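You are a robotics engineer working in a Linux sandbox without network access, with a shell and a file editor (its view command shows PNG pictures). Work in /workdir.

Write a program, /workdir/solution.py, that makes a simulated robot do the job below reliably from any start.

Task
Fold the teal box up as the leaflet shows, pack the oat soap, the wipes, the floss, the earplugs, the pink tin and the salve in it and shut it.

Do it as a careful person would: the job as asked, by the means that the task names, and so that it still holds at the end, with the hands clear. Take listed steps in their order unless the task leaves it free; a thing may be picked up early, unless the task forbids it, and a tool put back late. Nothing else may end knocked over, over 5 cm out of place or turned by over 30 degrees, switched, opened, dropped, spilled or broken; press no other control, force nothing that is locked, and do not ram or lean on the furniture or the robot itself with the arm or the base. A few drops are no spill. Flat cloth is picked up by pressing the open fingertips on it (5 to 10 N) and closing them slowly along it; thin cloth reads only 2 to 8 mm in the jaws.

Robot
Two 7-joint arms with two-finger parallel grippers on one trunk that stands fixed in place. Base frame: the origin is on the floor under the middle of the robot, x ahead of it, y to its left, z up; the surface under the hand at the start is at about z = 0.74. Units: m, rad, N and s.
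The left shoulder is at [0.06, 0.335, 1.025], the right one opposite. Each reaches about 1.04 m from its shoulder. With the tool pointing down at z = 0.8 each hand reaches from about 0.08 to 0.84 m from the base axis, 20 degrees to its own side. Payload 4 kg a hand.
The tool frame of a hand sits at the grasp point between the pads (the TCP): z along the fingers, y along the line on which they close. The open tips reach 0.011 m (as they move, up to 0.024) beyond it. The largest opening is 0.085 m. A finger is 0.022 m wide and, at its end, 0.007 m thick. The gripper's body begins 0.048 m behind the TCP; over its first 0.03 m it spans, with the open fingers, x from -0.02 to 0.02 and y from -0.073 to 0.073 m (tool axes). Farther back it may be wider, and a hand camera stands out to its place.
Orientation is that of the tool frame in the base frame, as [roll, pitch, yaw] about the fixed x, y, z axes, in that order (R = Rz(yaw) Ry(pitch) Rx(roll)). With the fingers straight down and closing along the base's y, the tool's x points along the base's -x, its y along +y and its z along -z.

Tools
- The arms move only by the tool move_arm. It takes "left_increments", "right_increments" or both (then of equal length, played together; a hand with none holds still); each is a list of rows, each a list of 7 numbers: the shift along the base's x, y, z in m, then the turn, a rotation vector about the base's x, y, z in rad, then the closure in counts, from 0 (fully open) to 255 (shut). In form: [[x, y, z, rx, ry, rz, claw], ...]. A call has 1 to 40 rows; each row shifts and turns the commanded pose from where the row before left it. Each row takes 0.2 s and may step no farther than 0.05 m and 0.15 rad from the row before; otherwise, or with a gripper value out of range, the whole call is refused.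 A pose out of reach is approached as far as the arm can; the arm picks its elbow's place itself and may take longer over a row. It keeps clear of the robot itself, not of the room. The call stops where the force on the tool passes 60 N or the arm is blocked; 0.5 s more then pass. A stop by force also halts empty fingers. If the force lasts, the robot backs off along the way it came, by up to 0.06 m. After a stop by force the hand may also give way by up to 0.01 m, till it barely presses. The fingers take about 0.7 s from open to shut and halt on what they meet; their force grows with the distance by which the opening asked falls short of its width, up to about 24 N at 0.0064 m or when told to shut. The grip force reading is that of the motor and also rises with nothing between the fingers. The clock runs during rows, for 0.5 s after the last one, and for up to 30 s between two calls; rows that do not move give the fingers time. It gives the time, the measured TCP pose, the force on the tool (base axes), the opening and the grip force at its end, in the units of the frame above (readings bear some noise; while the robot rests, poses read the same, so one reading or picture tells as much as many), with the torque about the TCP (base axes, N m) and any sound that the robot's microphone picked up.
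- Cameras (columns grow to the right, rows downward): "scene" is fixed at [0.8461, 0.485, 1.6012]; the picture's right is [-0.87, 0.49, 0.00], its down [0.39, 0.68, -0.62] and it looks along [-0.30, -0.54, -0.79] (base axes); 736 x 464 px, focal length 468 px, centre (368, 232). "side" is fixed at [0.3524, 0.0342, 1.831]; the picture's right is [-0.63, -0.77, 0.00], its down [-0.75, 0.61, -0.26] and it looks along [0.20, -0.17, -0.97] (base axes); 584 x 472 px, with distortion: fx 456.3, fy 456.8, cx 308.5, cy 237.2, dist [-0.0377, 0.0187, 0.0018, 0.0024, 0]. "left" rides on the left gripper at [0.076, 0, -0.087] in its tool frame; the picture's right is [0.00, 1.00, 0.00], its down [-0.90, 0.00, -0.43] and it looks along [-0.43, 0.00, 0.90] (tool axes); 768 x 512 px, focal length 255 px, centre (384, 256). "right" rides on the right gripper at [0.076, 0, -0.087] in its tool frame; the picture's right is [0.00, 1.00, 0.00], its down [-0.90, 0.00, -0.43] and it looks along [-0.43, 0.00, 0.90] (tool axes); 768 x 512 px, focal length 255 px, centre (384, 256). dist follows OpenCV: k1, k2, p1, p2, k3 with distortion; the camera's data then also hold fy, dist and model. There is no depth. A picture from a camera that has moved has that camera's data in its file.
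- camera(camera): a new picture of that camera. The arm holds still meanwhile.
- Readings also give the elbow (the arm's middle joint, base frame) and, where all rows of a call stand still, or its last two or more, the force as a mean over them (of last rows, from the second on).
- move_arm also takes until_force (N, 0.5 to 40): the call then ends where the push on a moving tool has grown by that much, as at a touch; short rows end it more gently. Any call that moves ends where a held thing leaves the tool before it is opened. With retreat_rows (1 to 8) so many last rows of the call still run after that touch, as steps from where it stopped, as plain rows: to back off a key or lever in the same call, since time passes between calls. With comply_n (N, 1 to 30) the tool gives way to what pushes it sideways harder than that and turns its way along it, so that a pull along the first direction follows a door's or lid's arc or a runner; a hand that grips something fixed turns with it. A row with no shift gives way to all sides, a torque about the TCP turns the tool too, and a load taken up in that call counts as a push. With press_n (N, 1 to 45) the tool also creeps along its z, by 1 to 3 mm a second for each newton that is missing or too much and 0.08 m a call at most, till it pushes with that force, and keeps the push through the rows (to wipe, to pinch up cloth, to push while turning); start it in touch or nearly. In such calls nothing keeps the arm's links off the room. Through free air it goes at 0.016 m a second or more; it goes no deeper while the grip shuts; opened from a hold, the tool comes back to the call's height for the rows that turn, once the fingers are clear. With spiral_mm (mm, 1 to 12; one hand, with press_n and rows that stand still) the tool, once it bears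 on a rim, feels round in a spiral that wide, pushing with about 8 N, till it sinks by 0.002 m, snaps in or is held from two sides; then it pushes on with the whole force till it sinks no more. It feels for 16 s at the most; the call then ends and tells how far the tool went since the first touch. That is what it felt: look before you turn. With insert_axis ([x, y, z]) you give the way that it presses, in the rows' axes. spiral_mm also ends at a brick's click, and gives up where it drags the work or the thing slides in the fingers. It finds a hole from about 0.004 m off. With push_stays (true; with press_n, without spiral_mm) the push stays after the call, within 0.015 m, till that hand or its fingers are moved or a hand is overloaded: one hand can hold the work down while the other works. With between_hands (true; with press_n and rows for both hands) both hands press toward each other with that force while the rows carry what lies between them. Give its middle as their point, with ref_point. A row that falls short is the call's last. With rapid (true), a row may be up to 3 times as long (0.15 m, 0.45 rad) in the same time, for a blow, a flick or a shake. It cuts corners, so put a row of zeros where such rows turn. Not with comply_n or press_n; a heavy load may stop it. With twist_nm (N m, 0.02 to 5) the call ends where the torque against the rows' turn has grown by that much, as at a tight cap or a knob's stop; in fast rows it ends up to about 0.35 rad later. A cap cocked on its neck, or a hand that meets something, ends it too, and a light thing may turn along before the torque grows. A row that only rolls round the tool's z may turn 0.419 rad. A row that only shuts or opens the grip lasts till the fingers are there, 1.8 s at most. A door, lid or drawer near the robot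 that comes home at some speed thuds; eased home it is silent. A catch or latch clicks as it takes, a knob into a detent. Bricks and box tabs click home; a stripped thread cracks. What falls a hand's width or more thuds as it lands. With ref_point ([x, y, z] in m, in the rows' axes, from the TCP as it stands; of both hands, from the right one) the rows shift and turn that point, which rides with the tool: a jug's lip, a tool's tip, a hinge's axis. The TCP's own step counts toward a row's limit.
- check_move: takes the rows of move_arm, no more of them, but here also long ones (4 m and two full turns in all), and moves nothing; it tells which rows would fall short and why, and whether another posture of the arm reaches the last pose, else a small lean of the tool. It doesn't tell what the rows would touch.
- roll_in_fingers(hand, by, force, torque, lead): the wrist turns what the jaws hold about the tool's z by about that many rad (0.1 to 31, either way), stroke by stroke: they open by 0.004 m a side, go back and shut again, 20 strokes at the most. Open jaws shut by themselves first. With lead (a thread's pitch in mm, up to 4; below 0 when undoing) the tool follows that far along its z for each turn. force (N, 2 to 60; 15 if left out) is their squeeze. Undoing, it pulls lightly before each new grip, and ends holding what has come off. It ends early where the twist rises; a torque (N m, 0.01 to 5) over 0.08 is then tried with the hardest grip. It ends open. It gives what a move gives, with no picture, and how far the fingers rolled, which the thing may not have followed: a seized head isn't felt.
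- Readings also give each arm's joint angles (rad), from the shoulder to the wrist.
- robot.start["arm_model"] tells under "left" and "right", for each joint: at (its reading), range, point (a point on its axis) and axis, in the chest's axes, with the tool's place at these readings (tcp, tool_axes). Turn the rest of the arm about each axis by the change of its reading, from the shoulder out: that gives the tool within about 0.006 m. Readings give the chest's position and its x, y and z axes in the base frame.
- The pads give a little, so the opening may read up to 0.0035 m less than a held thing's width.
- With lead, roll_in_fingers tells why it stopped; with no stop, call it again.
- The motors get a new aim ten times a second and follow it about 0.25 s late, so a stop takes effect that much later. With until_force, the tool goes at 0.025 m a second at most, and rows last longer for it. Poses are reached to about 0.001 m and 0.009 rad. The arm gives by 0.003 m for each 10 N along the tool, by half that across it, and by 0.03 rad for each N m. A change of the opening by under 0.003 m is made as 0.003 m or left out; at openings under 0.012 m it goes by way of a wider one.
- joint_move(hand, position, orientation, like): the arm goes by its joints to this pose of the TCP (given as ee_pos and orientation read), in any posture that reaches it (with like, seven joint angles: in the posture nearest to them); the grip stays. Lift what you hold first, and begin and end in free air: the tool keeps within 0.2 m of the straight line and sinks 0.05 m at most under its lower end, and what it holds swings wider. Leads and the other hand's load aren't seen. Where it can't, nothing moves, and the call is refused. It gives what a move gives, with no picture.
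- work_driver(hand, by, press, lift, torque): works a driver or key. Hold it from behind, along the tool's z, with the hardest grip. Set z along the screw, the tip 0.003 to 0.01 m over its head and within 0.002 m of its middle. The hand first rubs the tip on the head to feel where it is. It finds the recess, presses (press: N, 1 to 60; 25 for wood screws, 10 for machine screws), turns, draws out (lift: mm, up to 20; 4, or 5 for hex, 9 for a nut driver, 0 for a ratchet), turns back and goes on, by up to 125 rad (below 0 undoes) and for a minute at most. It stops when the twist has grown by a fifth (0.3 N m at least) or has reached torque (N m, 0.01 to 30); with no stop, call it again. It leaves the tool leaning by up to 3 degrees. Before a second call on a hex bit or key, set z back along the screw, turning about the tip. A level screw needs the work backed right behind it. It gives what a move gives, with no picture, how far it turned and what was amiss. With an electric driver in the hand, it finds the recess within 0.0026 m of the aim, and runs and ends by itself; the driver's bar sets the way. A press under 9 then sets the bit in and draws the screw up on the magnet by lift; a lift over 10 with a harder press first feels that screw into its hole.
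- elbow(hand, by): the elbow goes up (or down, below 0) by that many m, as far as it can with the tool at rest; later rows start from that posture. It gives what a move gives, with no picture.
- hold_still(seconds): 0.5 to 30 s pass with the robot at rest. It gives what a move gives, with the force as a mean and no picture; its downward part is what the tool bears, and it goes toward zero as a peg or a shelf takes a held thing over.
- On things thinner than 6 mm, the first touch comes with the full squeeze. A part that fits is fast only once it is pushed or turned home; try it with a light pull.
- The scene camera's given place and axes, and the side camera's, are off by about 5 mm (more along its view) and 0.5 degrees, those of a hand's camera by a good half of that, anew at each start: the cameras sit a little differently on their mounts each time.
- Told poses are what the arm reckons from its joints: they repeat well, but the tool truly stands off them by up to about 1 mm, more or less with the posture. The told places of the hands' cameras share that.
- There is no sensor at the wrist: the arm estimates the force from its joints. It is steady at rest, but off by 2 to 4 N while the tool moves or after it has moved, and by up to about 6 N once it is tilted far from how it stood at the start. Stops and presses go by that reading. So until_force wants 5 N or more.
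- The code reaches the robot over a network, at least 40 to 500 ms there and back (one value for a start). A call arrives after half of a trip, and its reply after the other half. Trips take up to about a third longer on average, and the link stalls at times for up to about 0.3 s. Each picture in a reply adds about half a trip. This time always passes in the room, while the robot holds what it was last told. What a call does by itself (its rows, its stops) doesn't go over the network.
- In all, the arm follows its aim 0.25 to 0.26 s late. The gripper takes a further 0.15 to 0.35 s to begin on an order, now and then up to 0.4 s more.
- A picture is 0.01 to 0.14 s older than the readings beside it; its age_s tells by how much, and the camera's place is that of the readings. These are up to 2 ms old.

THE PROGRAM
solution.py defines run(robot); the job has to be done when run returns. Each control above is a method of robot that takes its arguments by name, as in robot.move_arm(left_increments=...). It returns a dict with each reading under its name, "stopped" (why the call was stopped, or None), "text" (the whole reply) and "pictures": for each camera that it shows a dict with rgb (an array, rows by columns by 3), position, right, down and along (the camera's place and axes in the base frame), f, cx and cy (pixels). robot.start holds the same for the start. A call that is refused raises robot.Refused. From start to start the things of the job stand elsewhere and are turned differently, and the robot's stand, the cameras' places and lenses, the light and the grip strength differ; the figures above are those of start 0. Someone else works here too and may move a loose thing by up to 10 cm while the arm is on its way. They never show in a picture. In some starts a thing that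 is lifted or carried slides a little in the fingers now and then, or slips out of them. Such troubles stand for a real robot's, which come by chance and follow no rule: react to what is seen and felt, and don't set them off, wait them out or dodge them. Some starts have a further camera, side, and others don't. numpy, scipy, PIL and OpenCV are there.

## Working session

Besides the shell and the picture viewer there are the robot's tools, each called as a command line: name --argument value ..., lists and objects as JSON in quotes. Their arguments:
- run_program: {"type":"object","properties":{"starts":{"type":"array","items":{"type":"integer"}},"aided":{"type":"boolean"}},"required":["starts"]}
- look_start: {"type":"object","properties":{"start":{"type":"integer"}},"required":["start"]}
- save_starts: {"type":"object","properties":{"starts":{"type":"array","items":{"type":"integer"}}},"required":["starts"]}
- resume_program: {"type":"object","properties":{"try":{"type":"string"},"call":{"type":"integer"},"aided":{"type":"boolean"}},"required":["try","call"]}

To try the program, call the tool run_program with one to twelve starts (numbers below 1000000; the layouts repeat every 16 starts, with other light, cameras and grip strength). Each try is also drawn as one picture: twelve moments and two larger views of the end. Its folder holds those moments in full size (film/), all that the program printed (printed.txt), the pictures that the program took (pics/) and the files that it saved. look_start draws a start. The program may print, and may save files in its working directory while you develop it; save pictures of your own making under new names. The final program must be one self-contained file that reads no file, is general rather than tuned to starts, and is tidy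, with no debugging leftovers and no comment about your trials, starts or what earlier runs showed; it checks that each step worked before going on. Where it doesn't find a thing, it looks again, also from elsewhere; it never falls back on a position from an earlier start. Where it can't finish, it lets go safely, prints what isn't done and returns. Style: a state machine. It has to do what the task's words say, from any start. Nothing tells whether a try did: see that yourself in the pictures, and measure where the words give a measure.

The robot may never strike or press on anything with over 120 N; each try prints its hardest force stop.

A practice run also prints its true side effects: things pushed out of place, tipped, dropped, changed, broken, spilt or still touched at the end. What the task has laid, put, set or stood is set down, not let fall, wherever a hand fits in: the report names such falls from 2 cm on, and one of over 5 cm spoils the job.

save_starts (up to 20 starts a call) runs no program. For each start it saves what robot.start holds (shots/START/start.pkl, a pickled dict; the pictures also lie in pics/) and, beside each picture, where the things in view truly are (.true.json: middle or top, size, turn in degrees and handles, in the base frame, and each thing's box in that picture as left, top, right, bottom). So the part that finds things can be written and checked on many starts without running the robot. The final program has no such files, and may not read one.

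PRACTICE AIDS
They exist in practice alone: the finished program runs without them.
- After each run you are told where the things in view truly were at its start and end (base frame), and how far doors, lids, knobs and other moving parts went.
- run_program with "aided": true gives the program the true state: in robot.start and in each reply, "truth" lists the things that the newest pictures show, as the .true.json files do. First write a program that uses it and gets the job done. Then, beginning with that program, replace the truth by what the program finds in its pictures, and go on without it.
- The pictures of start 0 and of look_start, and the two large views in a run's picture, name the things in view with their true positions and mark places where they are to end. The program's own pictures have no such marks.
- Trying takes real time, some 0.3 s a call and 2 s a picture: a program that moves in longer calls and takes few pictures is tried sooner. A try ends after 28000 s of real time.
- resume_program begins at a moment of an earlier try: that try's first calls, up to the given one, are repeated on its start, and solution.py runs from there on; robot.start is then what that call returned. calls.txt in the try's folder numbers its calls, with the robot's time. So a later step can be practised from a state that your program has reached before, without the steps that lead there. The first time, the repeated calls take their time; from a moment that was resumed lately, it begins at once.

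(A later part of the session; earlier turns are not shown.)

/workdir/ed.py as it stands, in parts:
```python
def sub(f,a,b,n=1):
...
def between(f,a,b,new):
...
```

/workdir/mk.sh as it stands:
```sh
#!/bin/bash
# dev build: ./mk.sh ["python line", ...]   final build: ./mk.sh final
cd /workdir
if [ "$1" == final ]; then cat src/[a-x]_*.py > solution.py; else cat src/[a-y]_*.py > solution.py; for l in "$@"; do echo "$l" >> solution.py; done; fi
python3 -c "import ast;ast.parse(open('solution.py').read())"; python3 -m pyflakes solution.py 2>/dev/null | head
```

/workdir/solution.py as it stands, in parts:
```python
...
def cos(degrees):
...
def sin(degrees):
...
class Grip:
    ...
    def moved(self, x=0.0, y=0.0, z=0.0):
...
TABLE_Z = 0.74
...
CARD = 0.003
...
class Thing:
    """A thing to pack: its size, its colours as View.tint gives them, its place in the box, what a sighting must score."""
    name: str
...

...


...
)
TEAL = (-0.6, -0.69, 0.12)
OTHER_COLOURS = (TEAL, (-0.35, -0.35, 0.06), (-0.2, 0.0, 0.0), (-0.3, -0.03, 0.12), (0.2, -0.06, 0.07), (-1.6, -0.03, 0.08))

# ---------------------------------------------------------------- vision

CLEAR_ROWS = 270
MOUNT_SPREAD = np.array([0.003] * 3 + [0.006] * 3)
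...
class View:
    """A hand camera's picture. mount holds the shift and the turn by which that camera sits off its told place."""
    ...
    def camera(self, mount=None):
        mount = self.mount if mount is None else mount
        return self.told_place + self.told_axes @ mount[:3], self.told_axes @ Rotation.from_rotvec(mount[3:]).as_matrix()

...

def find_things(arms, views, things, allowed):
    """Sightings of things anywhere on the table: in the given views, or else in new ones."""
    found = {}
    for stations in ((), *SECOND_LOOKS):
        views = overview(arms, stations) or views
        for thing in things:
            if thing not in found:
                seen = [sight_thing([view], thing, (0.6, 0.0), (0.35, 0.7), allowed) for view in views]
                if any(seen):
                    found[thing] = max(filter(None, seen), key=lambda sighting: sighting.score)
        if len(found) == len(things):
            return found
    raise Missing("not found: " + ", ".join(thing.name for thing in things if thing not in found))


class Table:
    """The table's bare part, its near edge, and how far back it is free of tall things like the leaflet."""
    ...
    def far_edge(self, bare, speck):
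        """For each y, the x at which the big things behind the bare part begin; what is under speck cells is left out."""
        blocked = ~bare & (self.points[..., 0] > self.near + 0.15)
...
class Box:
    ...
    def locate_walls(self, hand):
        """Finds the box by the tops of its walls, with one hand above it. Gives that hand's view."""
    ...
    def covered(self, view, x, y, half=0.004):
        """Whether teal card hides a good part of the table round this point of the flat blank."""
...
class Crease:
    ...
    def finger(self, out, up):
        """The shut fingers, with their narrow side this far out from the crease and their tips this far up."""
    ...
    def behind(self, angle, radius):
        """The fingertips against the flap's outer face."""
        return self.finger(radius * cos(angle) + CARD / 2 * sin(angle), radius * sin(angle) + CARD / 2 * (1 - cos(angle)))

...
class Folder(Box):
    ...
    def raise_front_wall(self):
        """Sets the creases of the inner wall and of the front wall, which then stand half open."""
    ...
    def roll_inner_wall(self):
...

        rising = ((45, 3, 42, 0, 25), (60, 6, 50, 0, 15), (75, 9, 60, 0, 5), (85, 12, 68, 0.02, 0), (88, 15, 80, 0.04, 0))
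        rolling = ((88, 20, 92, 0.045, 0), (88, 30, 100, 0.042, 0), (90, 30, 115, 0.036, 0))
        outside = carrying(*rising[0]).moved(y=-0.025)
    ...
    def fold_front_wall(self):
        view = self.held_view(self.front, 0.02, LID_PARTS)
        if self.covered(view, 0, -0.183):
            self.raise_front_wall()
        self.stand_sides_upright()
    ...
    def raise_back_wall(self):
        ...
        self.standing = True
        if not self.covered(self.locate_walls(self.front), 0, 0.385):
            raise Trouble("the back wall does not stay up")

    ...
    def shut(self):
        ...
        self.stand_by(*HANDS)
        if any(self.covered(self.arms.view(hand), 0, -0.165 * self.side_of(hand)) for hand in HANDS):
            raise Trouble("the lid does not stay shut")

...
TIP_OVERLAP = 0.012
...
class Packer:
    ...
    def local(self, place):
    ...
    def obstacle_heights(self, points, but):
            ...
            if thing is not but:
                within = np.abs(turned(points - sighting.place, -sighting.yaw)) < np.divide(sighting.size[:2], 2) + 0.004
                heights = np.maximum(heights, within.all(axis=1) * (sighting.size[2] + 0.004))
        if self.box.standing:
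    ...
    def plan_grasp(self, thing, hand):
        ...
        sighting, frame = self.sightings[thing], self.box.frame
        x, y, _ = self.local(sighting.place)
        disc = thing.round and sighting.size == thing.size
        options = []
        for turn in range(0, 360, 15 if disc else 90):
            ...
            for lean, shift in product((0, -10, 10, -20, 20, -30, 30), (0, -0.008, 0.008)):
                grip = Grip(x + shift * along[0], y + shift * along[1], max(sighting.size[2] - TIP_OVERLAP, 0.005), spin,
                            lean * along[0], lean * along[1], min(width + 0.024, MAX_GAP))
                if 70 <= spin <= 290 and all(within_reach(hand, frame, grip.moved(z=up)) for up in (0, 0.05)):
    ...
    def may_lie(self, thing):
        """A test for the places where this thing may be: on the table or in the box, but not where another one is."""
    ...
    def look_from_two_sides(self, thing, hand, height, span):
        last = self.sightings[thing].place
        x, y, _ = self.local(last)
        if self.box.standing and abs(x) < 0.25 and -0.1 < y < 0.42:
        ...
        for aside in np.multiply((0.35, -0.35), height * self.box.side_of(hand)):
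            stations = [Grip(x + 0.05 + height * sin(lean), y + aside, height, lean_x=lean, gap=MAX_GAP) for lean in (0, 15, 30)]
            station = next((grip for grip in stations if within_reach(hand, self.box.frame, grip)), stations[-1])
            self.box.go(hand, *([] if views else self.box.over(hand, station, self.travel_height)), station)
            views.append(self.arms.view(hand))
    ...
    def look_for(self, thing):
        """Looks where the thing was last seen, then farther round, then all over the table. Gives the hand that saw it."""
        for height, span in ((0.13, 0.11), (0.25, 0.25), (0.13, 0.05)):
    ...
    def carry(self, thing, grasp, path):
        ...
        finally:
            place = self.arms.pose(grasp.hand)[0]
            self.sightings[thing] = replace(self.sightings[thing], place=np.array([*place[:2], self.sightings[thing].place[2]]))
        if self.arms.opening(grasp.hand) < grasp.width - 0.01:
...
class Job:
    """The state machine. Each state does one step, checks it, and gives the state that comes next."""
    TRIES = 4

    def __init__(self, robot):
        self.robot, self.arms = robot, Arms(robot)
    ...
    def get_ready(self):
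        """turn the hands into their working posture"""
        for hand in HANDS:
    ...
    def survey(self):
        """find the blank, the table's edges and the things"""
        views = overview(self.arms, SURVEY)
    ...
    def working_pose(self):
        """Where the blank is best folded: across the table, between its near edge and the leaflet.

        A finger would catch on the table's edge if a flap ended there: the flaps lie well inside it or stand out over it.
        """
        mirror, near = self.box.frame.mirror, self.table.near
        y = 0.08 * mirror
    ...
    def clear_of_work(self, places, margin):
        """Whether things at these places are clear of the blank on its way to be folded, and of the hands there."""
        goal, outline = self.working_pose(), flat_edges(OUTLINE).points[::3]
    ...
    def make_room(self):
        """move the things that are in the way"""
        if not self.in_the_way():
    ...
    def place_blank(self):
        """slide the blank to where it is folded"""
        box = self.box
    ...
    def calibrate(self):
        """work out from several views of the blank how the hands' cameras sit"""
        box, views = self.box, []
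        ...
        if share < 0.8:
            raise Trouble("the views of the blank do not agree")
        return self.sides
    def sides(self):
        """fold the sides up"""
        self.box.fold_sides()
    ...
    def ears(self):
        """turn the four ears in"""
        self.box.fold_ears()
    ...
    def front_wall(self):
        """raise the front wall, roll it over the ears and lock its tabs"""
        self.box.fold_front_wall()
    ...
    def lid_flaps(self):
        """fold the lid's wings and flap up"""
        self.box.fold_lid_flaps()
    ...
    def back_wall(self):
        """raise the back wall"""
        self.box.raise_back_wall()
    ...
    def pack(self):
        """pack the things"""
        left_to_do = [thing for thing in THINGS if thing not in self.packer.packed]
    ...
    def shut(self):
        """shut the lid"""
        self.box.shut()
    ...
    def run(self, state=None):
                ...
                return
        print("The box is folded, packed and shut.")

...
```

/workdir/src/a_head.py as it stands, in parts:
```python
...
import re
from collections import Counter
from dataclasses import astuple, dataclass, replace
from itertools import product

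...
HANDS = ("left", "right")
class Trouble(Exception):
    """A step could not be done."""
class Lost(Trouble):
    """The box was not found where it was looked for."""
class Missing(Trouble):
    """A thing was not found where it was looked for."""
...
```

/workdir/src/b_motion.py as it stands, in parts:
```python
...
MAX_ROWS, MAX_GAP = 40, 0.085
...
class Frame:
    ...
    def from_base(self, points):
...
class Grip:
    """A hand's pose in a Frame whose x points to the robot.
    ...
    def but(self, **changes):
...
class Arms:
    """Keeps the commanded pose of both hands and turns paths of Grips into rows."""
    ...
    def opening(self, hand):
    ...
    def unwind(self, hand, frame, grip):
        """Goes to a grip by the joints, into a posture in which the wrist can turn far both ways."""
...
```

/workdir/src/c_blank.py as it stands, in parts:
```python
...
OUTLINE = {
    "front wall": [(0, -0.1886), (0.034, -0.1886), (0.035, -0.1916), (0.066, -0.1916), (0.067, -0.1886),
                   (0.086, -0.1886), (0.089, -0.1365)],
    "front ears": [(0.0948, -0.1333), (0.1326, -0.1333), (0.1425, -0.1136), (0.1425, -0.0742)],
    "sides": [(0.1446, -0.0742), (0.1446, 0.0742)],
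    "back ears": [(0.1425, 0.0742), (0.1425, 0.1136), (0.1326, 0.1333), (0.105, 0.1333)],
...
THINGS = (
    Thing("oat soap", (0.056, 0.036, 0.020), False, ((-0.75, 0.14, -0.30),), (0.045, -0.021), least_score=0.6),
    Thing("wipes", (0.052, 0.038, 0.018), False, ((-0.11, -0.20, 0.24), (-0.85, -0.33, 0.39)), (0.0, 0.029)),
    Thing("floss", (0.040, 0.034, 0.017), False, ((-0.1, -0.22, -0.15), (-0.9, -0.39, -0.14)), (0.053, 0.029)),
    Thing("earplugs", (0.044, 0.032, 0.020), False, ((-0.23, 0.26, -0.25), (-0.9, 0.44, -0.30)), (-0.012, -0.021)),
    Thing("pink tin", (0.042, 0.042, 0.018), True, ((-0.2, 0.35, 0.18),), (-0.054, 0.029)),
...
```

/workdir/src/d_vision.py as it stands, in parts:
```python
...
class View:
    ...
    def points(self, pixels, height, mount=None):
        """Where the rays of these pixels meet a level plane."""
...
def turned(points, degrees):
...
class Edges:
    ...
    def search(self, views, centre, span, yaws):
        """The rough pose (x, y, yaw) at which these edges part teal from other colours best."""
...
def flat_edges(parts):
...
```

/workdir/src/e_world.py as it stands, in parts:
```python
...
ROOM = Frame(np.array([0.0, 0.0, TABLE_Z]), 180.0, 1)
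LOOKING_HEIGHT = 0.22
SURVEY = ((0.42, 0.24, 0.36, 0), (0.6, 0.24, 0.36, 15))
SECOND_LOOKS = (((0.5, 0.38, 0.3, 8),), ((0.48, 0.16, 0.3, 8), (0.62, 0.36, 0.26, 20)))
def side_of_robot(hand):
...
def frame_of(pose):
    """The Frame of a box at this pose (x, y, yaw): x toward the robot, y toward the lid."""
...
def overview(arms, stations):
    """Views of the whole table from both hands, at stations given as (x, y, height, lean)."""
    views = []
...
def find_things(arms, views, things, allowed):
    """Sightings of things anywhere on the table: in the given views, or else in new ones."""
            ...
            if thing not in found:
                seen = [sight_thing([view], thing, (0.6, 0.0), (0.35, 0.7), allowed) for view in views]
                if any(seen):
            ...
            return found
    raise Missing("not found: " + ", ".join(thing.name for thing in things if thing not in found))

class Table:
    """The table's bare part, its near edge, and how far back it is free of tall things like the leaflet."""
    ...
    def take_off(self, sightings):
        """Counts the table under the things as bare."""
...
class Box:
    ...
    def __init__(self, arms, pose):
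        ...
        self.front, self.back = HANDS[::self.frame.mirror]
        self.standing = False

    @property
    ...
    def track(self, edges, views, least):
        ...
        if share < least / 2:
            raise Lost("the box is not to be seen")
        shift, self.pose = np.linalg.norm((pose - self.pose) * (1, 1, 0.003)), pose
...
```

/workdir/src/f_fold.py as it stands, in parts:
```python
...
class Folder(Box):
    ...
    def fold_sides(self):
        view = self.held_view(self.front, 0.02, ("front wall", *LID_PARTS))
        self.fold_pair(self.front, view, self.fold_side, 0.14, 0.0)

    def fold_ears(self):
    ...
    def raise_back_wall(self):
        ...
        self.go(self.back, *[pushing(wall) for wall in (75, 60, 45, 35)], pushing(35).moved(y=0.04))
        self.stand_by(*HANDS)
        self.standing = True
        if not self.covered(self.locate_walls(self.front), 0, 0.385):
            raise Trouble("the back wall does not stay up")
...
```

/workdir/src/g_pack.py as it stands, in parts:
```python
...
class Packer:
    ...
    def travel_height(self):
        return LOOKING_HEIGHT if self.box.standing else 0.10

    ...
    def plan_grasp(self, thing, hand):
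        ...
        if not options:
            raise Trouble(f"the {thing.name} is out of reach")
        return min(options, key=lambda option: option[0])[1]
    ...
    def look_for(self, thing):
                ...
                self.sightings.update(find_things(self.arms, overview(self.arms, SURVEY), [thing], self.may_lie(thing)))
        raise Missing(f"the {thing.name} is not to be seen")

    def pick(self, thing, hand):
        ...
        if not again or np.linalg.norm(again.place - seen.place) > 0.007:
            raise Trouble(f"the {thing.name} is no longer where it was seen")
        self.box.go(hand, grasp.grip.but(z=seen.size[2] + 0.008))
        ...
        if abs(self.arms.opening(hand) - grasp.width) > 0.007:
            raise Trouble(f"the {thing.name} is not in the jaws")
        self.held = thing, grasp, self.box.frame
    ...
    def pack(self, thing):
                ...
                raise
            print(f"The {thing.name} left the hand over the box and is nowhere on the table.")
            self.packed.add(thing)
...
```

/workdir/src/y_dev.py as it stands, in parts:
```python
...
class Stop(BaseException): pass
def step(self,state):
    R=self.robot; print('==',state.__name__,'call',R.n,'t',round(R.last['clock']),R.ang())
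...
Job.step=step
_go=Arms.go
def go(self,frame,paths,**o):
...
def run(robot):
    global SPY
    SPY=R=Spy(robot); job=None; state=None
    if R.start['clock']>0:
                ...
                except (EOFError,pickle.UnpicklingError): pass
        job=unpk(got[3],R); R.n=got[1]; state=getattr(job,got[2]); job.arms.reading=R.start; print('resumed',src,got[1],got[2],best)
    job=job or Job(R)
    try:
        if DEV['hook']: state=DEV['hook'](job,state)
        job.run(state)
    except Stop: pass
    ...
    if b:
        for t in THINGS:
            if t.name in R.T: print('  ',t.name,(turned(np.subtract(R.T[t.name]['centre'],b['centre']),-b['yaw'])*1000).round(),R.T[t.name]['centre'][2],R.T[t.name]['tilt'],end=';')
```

View /workdir/runs/050_start41/film.png

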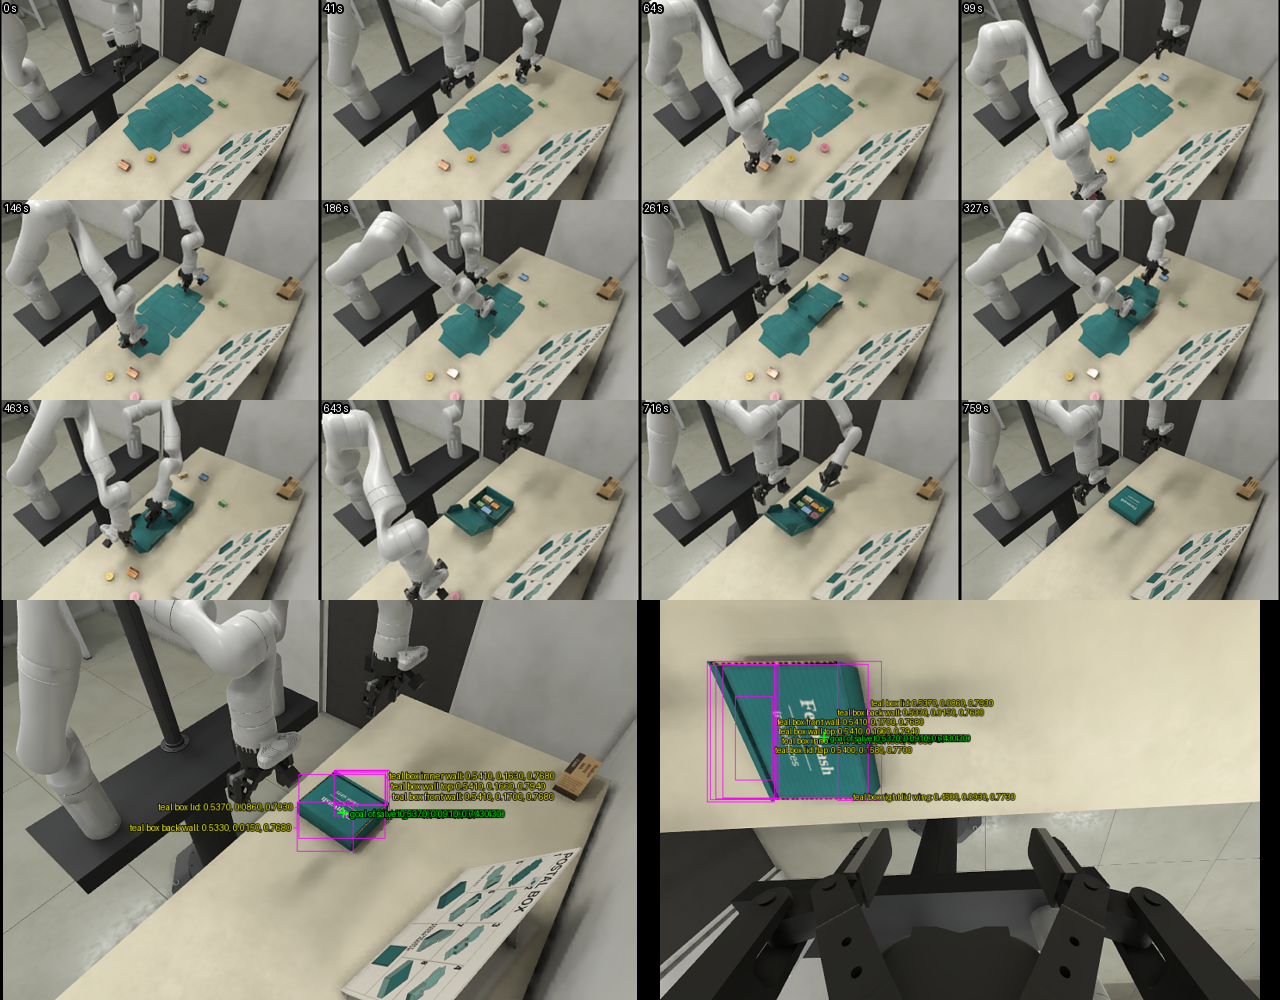

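```bash
cd /workdir; ls v | head -50
```

```text
a.png
blank.png
sc0.png
sc1.png
sc2.png
sc3.png
```

```bash
cd /workdir && cp -r src src_050 && cat > src/h_job.py <<'EOF'

# ---------------------------------------------------------------- the job


class Job:
    """The state machine. Each state does one step, checks it, and gives the state that comes next.

    A state that fails is tried again; until the box stands, the table is first looked over and cleared anew.
    """
    TRIES, VISITS = 4, 30

    def __init__(self, robot):
        self.arms = Arms(robot)
        self.box = self.table = self.packer = None
        self.folding = (self.place_blank, self.calibrate, self.sides, self.ears, self.front_wall, self.lid_flaps,
                        self.back_wall)
        self.state, self.next_fold = self.get_ready, self.place_blank

    def get_ready(self):
        """turn the hands into their working posture"""
        for hand in HANDS:
            self.arms.unwind(hand, ROOM, Grip(-0.42, -0.24 * side_of_robot(hand), 0.36))
        return self.survey

    def survey(self):
        """find the blank, the table's edges and the things"""
        outline = flat_edges(OUTLINE)
        for stations in (SURVEY, *SECOND_LOOKS):
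            views = overview(self.arms, stations)
            pose, share = outline.fit(views, outline.search(views, TABLE_MIDDLE, (0.25, 0.4), range(0, 360, 3)))
            if share > 0.4:
                break
        else:
            raise Lost("cannot see the blank")
        if stations is not SURVEY:
            views += overview(self.arms, SURVEY)
        pose, _ = outline.fit(views, pose, list(self.arms.mounts.values()))
        self.box, self.table = Folder(self.arms, pose), Table(views, pose)
        self.packer = Packer(self.box, self.table, find_things(self.arms, views, THINGS, self.table.holds))
        self.table.take_off(self.packer.sightings.values())
        return self.make_room

    def look_round(self):
        """find the things anew"""
        self.packer.sightings = find_things(self.arms, overview(self.arms, SURVEY), THINGS, self.table.holds)
        return self.make_room

    def working_pose(self):
        """Where the blank is best folded: across the table, between its near edge and the leaflet.

        A finger would catch on the table's edge if a flap ended there, so the flaps lie well inside it or stand out
        over it.
        """
        if self.box.begun:
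            return self.box.pose
        mirror, near = self.box.frame.mirror, self.table.near
        y = 0.08 * mirror
        farthest = min(self.table.depth_at(y - mirror * np.linspace(-0.16, 0.32, 25)).min() - 0.21, 0.565)
        x = np.clip(0.52, near + 0.16, farthest) if near + 0.16 <= farthest else near + 0.10
        return np.array([x, y, 180 * np.round(self.box.pose[2] / 180)])

    def clear_of_work(self, places, margin):
        """Whether things at these places are clear of the blank on its way to be folded, and of the hands there."""
        goal, outline = self.working_pose(), flat_edges(OUTLINE).points[::3]
        swept = np.vstack([pose[:2] + turned(outline, pose[2]) for pose in np.linspace(self.box.pose, goal, 12)])
        x, y, _ = frame_of(goal).from_base(places).T
        apart = np.minimum(np.maximum.reduce([np.abs(x) - 0.18, -0.135 - y, y - 0.26]),
                           np.maximum.reduce([np.abs(x) - 0.03, -0.265 - y, y - 0.385]))
        return np.minimum(cKDTree(swept).query(places[:, :2])[0], apart) > margin

    def in_the_way(self, margin=0.045):
        sightings = self.packer.sightings
        return [thing for thing in THINGS if not self.clear_of_work(sightings[thing].place[None], margin)]

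    def make_room(self):
        """move the things that are in the way"""
        if not self.in_the_way():
            return self.next_fold
        thing = self.in_the_way()[0]
        hand = self.packer.look_for(thing)
        if thing in self.in_the_way():
            self.packer.park(thing, self.packer.pick(thing, hand), lambda places: self.clear_of_work(places, 0.06))
        return self.make_room

    def place_blank(self):
        """slide the blank to where it is folded"""
        box = self.box
        views = box.locate(OUTLINE)
        goal = self.working_pose()
        if self.in_the_way(0.035):
            return self.make_room
        if (np.abs(goal - box.pose) < (0.008, 0.02, 3)).all():
            return self.calibrate
        box.slide(goal, self.table.near, views[box.back])
        return self.place_blank

    def calibrate(self):
        """work out from several views of the blank how the hands' cameras sit"""
        box, views = self.box, []
        for x, y, height, spin, lean in ((0.12, 0.2, 0.3, 180, 0), (-0.06, 0.2, 0.3, 180, 12),
                                         (0, 0.2, 0.24, 90, 0), (0, 0.13, 0.22, 270, 0)):
            box.move({hand: [Grip(x, 0.06 + box.side_of(hand) * y, height, spin, lean, gap=MAX_GAP)] for hand in HANDS})
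            views += [self.arms.view(hand) for hand in HANDS]
        box.pose, share = flat_edges(OUTLINE).fit(views, box.pose, list(self.arms.mounts.values()))
        if share < 0.8:
            raise Trouble("the views of the blank do not agree")
        return self.sides

    def sides(self):
        """fold the sides up"""
        self.box.fold_sides()
        return self.ears

    def ears(self):
        """turn the four ears in"""
        self.box.fold_ears()
        return self.front_wall

    def front_wall(self):
        """raise the front wall, roll it over the ears and lock its tabs"""
        self.box.fold_front_wall()
        return self.lid_flaps

    def lid_flaps(self):
        """fold the lid's wings and flap up"""
        self.box.fold_lid_flaps()
        return self.back_wall

    def back_wall(self):
        """raise the back wall"""
        self.box.raise_back_wall()
        return self.pack

    def unpacked(self):
        return [thing for thing in THINGS if not self.packer or thing not in self.packer.packed]

    def pack(self):
        """pack the things"""
        if not self.unpacked():
            return self.shut
        self.packer.pack(self.unpacked()[0])
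        return self.pack

    def shut(self):
        """shut the lid"""
        self.box.shut()
        return None

    def after_failure(self):
        """The state that follows when the present one has failed."""
        if self.state in self.folding:
            self.next_fold = self.state if self.box.begun else self.place_blank
        return self.look_round if self.state in (self.make_room, *self.folding) else self.state

    def let_go(self):
        """Sets down what is held, then opens one hand after the other and lifts it clear."""
        if self.packer:
            with suppress(Trouble):
                self.packer.put_back()
        frame, hands = (self.box.frame, (self.box.front, self.box.back)) if self.box else (ROOM, HANDS)
        for hand in hands:
            loose = self.arms.grip(hand, frame).pushing().but(gap=min(self.arms.opening(hand) + 0.015, MAX_GAP))
            self.arms.move(frame, {hand: [loose]})
            self.arms.move(frame, {hand: [loose.but(z=max(loose.z, LOOKING_HEIGHT))]})

    def not_done(self):
        folds = () if self.state in (self.pack, self.shut) else self.folding[self.folding.index(self.next_fold):]
        return [*(fold.__doc__ for fold in folds), *(f"pack the {thing.name}" for thing in self.unpacked()),
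                self.shut.__doc__]

    def run(self):
        failures, visits = Counter(), Counter()
        while self.state:
            state = self.state
            if failures[state] >= self.TRIES or visits[state] >= self.VISITS:
                print(f"Gave up trying to {state.__doc__}. Not done: {'; '.join(self.not_done())}.")
                return
            visits[state] += 1
            try:
                self.state, failures[state] = state(), 0
            except Exception as trouble:  # whatever went wrong, the hands have to let go safely
                print(f"Failed to {state.__doc__}: {trouble}")
                self.let_go()
                self.state = self.after_failure()
                failures[state] += 1
        print("The box is folded, packed and shut.")


def run(robot):
    Job(robot).run()
EOF
cat ed.py
python3 - <<'EOF'
from ed import *
sub('a','from collections import Counter\n','from collections import Counter\nfrom contextlib import suppress\n')
sub('e','''LOOKING_HEIGHT = 0.22
SURVEY =''','''TABLE_MIDDLE = (0.58, 0.0)
LOOKING_HEIGHT = 0.22
# Places from which the hands look over the table: x, y to the hand's own side, height, and lean toward the robot.
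SURVEY =''')
sub('e','"""Views of the whole table from both hands, at stations given as (x, y, height, lean)."""','"""Views of the table from both hands at each of these stations."""')
sub('e','sight_thing([view], thing, (0.6, 0.0), (0.35, 0.7), allowed)','sight_thing([view], thing, TABLE_MIDDLE, (0.37, 0.7), allowed)')
sub('e','raise Missing("not found: " + ", ".join(thing.name for thing in things if thing not in found))','raise Missing("cannot see the " + " or the ".join(thing.name for thing in things if thing not in found))')
sub('e','        self.standing = False\n','        self.begun = False\n')
sub('e','raise Lost("the box is not to be seen")','raise Lost("cannot see the box")')
sub('f','''        self.stand_by(*HANDS)
        self.standing = True
''','''        self.stand_by(*HANDS)
''')
sub('f','''        view = self.held_view(self.front, 0.02, ("front wall", *LID_PARTS))
        self.fold_pair(self.front, view, self.fold_side''','''        view = self.held_view(self.front, 0.02, ("front wall", *LID_PARTS))
        self.begun = True
        self.fold_pair(self.front, view, self.fold_side''')
s=open('src/g_pack.py').read().replace('self.box.standing','self.box.begun')
for a,b in [('f"the {thing.name} is out of reach"','f"cannot reach the {thing.name}"'),('f"the {thing.name} is not to be seen"','f"cannot see the {thing.name}"'),
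 ('f"the {thing.name} is no longer where it was seen"','f"cannot see the {thing.name} in the same place as before"'),('f"the {thing.name} is not in the jaws"','f"did not get hold of the {thing.name}"'),
 ('f"The {thing.name} left the hand over the box and is nowhere on the table."','f"The {thing.name}: let go over the box and not seen on the table, so taken as packed."')]:
    assert a in s; s=s.replace(a,b)
open('src/g_pack.py','w').write(s)
s=open('src/y_dev.py').read()
a=s.index('def step(self,state):'); b=s.index('_go=Arms.go')
s=s[:a]+'''import functools
def wrap(f):
    @functools.wraps(f)
    def g(self):
        R=self.arms.robot; print('==',f.__name__,'call',R.n,'t',round(R.last['clock']),R.ang())
        if f.__name__==DEV['stop']: raise Stop
        b=io.BytesIO(); keep=self.arms.reading; self.arms.reading={k:v for k,v in keep.items() if k!='pictures'}; Pk(b).dump(self); self.arms.reading=keep
        pickle.dump((key(R.last),R.n,f.__name__,b.getvalue()),_st); _st.flush()
        try: return f(self)
        except Trouble as t:
            if DEV['retry']: raise
            print('TROUBLE',t); raise Stop
        except Exception:
            print(traceback.format_exc()); raise Stop
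    return g
for _n in 'get_ready survey look_round make_room place_blank calibrate sides ears front_wall lid_flaps back_wall pack shut'.split(): setattr(Job,_n,wrap(getattr(Job,_n)))
'''+s[b:]
s=s.replace("state=getattr(job,got[2]); ","").replace("job=None; state=None","job=None").replace("state=DEV['hook'](job,state)","DEV['hook'](job)").replace("job.run(state)","job.run()")
s=s.replace("print('  ',t.name,(turned(np.subtract(R.T[t.name]['centre'],b['centre']),-b['yaw'])*1000).round(),R.T[t.name]['centre'][2],R.T[t.name]['tilt'],end=';') ",
 "out.append(f\"{t.name[:5]} {(turned(np.subtract(R.T[t.name]['centre'],b['centre']),-b['yaw'])*1000).round().astype(int)} {R.T[t.name]['centre'][2]*1000-740:.0f}\"+(f\" TILT{R.T[t.name]['tilt']}\" if R.T[t.name]['tilt'] else ''))\n        print('END',*out)")
s=s.replace("    if b:\n        for t in THINGS:","    if b:\n        out=[]\n        for t in THINGS:")
open('src/y_dev.py','w').write(s)
s=open('sm').read().replace("'While','Not done'","'Failed','Gave up','The '").replace("^While about to [^:]*:","^Failed to [^:]*:")
open('sm','w').write(s)
EOF
tail -12 src/y_dev.py; awk 'length>120{print FILENAME": "FNR": "length}' src/[a-h]*.py
```

```text
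def sub(f,a,b,n=1):
    import glob; f=glob.glob(f'/workdir/src/{f}_*.py')[0]
    s=open(f).read(); assert s.count(a)>=1,(f,a); open(f,'w').write(s.replace(a,b) if n==0 else s.replace(a,b,n))
def between(f,a,b,new):
    import glob; f=glob.glob(f'/workdir/src/{f}_*.py')[0]
    s=open(f).read(); i=s.index(a); j=s.index(b,i) if b else len(s); open(f,'w').write(s[:i]+new+s[j:])
    try:
        if DEV['hook']: DEV['hook'](job)
        job.run()
    except Stop: pass
    except Exception: print(traceback.format_exc())
    R.camera(camera='scene'); print('END',R.n,round(R.last['clock']),R.ang())
    b=R.now.get('teal box')
    if b:
        out=[]
        for t in THINGS:
            if t.name in R.T: out.append(f"{t.name[:5]} {(turned(np.subtract(R.T[t.name]['centre'],b['centre']),-b['yaw'])*1000).round().astype(int)} {R.T[t.name]['centre'][2]*1000-740:.0f}"+(f" TILT{R.T[t.name]['tilt']}" if R.T[t.name]['tilt'] else ''))
        print('END',*out)
src/c_blank.py: 32: 123
src/c_blank.py: 55: 124
src/d_vision.py: 31: 121
src/e_world.py: 63: 122
src/f_fold.py: 32: 122
src/f_fold.py: 224: 122
src/g_pack.py: 46: 121
src/g_pack.py: 67: 121
src/g_pack.py: 91: 129
src/g_pack.py: 98: 123
src/g_pack.py: 132: 128
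src/g_pack.py: 234: 132
```

```bash
cd /workdir && python3 - <<'EOF'
from ed import *
between('e','def find_things(','class Table:','''def find_things(arms, views, things, allowed):
    """Sightings of things anywhere on the table: in the given views, or else in new ones from elsewhere."""
    found = {}
    for stations in ((), *SECOND_LOOKS):
        views = overview(arms, stations) or views
        for thing in things:
            if thing not in found:
                seen = [sight_thing([view], thing, TABLE_MIDDLE, (0.37, 0.7), allowed) for view in views]
                if any(seen):
                    found[thing] = max(filter(None, seen), key=lambda sighting: sighting.score)
        if len(found) == len(things):
            break
    return found


''')
sub('h','''        self.box, self.table = Folder(self.arms, pose), Table(views, pose)
        self.packer = Packer(self.box, self.table, find_things(self.arms, views, THINGS, self.table.holds))
        self.table.take_off(self.packer.sightings.values())
''','''        self.box, self.table = Folder(self.arms, pose), Table(views, pose)
        sightings = find_things(self.arms, views, THINGS, self.table.holds)
        for thing in THINGS:
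            if thing not in sightings:
                raise Missing(f"cannot see the {thing.name}")
        self.table.take_off(sightings.values())
        self.packer = Packer(self.box, self.table, sightings)
''')
sub('h','self.packer.sightings = find_things(self.arms, overview(self.arms, SURVEY), THINGS, self.table.holds)','self.packer.sightings.update(find_things(self.arms, overview(self.arms, SURVEY), THINGS, self.table.holds))')
# long lines
sub('c','''    """A thing to pack: its size, its colours as View.tint gives them, its place in the box, what a sighting must score."""''',
'''    """A thing to pack: its size, its colours as in View.tint, its place in the box, and what a sighting must score."""''')
between('c','TEAL = (',None,'''TEAL = (-0.6, -0.69, 0.12)
# The card, the table, and what else lies about: pale, grey and dark.
OTHER_COLOURS = (TEAL, (-0.35, -0.35, 0.06), (-0.2, 0.0, 0.0), (-0.3, -0.03, 0.12), (0.2, -0.06, 0.07),
                 (-1.6, -0.03, 0.08))

''')
sub('d','''        return self.told_place + self.told_axes @ mount[:3], self.told_axes @ Rotation.from_rotvec(mount[3:]).as_matrix()''',
'''        turn = Rotation.from_rotvec(mount[3:]).as_matrix()
        return self.told_place + self.told_axes @ mount[:3], self.told_axes @ turn''')
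sub('e','''        """For each y, the x at which the big things behind the bare part begin; what is under speck cells is left out."""''',
'''        """For each y, the x at which the things behind the bare part begin, but for those under speck cells wide."""''')
sub('f','''        return self.finger(radius * cos(angle) + CARD / 2 * sin(angle), radius * sin(angle) + CARD / 2 * (1 - cos(angle)))''',
'''        out, up = radius * cos(angle) + CARD / 2 * sin(angle), radius * sin(angle) + CARD / 2 * (1 - cos(angle))
        return self.finger(out, up)''')
sub('f','''        rising = ((45, 3, 42, 0, 25), (60, 6, 50, 0, 15), (75, 9, 60, 0, 5), (85, 12, 68, 0.02, 0), (88, 15, 80, 0.04, 0))''',
'''        rising = ((45, 3, 42, 0, 25), (60, 6, 50, 0, 15), (75, 9, 60, 0, 5), (85, 12, 68, 0.02, 0),
                  (88, 15, 80, 0.04, 0))''')
sub('g','''                within = np.abs(turned(points - sighting.place, -sighting.yaw)) < np.divide(sighting.size[:2], 2) + 0.004
                heights = np.maximum(heights, within.all(axis=1) * (sighting.size[2] + 0.004))''',
'''                outside = np.abs(turned(points - sighting.place, -sighting.yaw)) - np.divide(sighting.size[:2], 2)
                heights = np.maximum(heights, (outside < 0.004).all(axis=1) * (sighting.size[2] + 0.004))''')
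sub('g','''        x, y, _ = self.local(sighting.place)
        disc = thing.round''','''        x, y, _ = self.local(sighting.place)
        z = max(sighting.size[2] - TIP_OVERLAP, 0.005)
        disc = thing.round''')
sub('g','''                grip = Grip(x + shift * along[0], y + shift * along[1], max(sighting.size[2] - TIP_OVERLAP, 0.005), spin,
                            lean * along[0], lean * along[1], min(width + 0.024, MAX_GAP))''',
'''                grip = Grip(x, y, z, spin, *lean * along[:2], min(width + 0.024, MAX_GAP)).moved(*shift * along)''')
sub('g','''            stations = [Grip(x + 0.05 + height * sin(lean), y + aside, height, lean_x=lean, gap=MAX_GAP) for lean in (0, 15, 30)]
''','''            stations = [Grip(x + 0.05 + height * sin(lean), y + aside, height, lean_x=lean, gap=MAX_GAP)
                        for lean in (0, 15, 30)]
''')
sub('g','''"""Looks where the thing was last seen, then farther round, then all over the table. Gives the hand that saw it."""''','''"""Looks where the thing was last, then farther round, then all over the table. Gives the hand that saw it."""''')
sub('g','''            place = self.arms.pose(grasp.hand)[0]
            self.sightings[thing] = replace(self.sightings[thing], place=np.array([*place[:2], self.sightings[thing].place[2]]))''',
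'''            last, tool = self.sightings[thing], self.arms.pose(grasp.hand)[0]
            self.sightings[thing] = replace(last, place=np.array([*tool[:2], last.place[2]]))''')
sub('g','''        last = self.sightings[thing]
        seen = sight_thing([self.box.locate_walls(hand)], thing, last.place, 0.01, self.may_lie(thing), TABLE_Z + CARD, [last.size])''',
'''        last, view = self.sightings[thing], self.box.locate_walls(hand)
        seen = sight_thing([view], thing, last.place, 0.01, self.may_lie(thing), TABLE_Z + CARD, [last.size])''')
sub('f','''        if self.covered(view, 0, -0.183):
            self.raise_front_wall()''','''        if self.covered(view, 0, -0.183):  # the inner wall still lies flat
            self.raise_front_wall()''')
sub('f','''        if not self.covered(self.locate_walls(self.front), 0, 0.385):
''','''        if not self.covered(self.locate_walls(self.front), 0, 0.385):  # a raised lid hides the table far behind it
''')
sub('f','''        if any(self.covered(self.arms.view(hand), 0, -0.165 * self.side_of(hand)) for hand in HANDS):
            raise Trouble("the lid does not stay shut")''','''        for hand in HANDS:  # over a shut lid, each hand sees the table beyond the box
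            if self.covered(self.arms.view(hand), 0, -0.165 * self.side_of(hand)):
                raise Trouble("the lid does not stay shut")''')
EOF
awk 'length>120{print FILENAME": "FNR": "length}' src/[a-h]*.py; ./mk.sh final; cat > lint.py <<'EOF'
import ast,sys,builtins,symtable
src=open('solution.py').read(); t=ast.parse(src)
names=[n.id for n in ast.walk(t) if isinstance(n,ast.Name) and isinstance(n.ctx,ast.Load)]; attrs=[n.attr for n in ast.walk(t) if isinstance(n,ast.Attribute) and isinstance(n.ctx,ast.Load)]
st=symtable.symtable(src,'s','exec'); G={s.get_name() for s in st.get_symbols() if s.is_assigned() or s.is_imported()}
print('unused globals',[g for g in G if g not in names])
def walk(tb):
    for s in tb.get_symbols():
        n=s.get_name()
        if s.is_global() and n not in G and not hasattr(builtins,n): print('undefined',n,tb.get_name())
        if tb.get_type()=='function' and s.is_local() and not s.is_referenced() and n not in('_','self') and not n.startswith('.') and not any(n in c.get_identifiers() for c in tb.get_children()): print('unused local',n,tb.get_name())
    for c in tb.get_children(): walk(c)
walk(st)
print('unused methods',[f.name for c in t.body if isinstance(c,ast.ClassDef) for f in c.body if isinstance(f,ast.FunctionDef) and f.name not in attrs and f.name!='__init__'])
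print('unused attrs',{n.attr for n in ast.walk(t) if isinstance(n,ast.Attribute) and isinstance(n.ctx,ast.Store)}-set(attrs))
EOF
python3 lint.py; wc -l solution.py
```

```text
unused globals ['run']
unused local here rows_along
unused local index rows_along
unused local before move
unused local yaw lambda
unused local tint own_colour
unused local thing own_colour
unused local slope_x edge_maps
unused local slope_y edge_maps
unused local sizes sight_thing
unused local x overview
unused local y overview
unused local height overview
unused local lean overview
unused local allowed find_things
unused local near_edge slide
unused local view fold_pair
unused local x fold_pair
unused local y fold_pair
unused local half fold_pair
unused local thing may_lie
unused local aside look_from_two_sides
unused local outline clear_of_work
unused local margin in_the_way
unused local sightings in_the_way
unused local x calibrate
unused local y calibrate
unused local height calibrate
unused local spin calibrate
unused local lean calibrate
unused methods []
unused attrs set()
1517 solution.py
```

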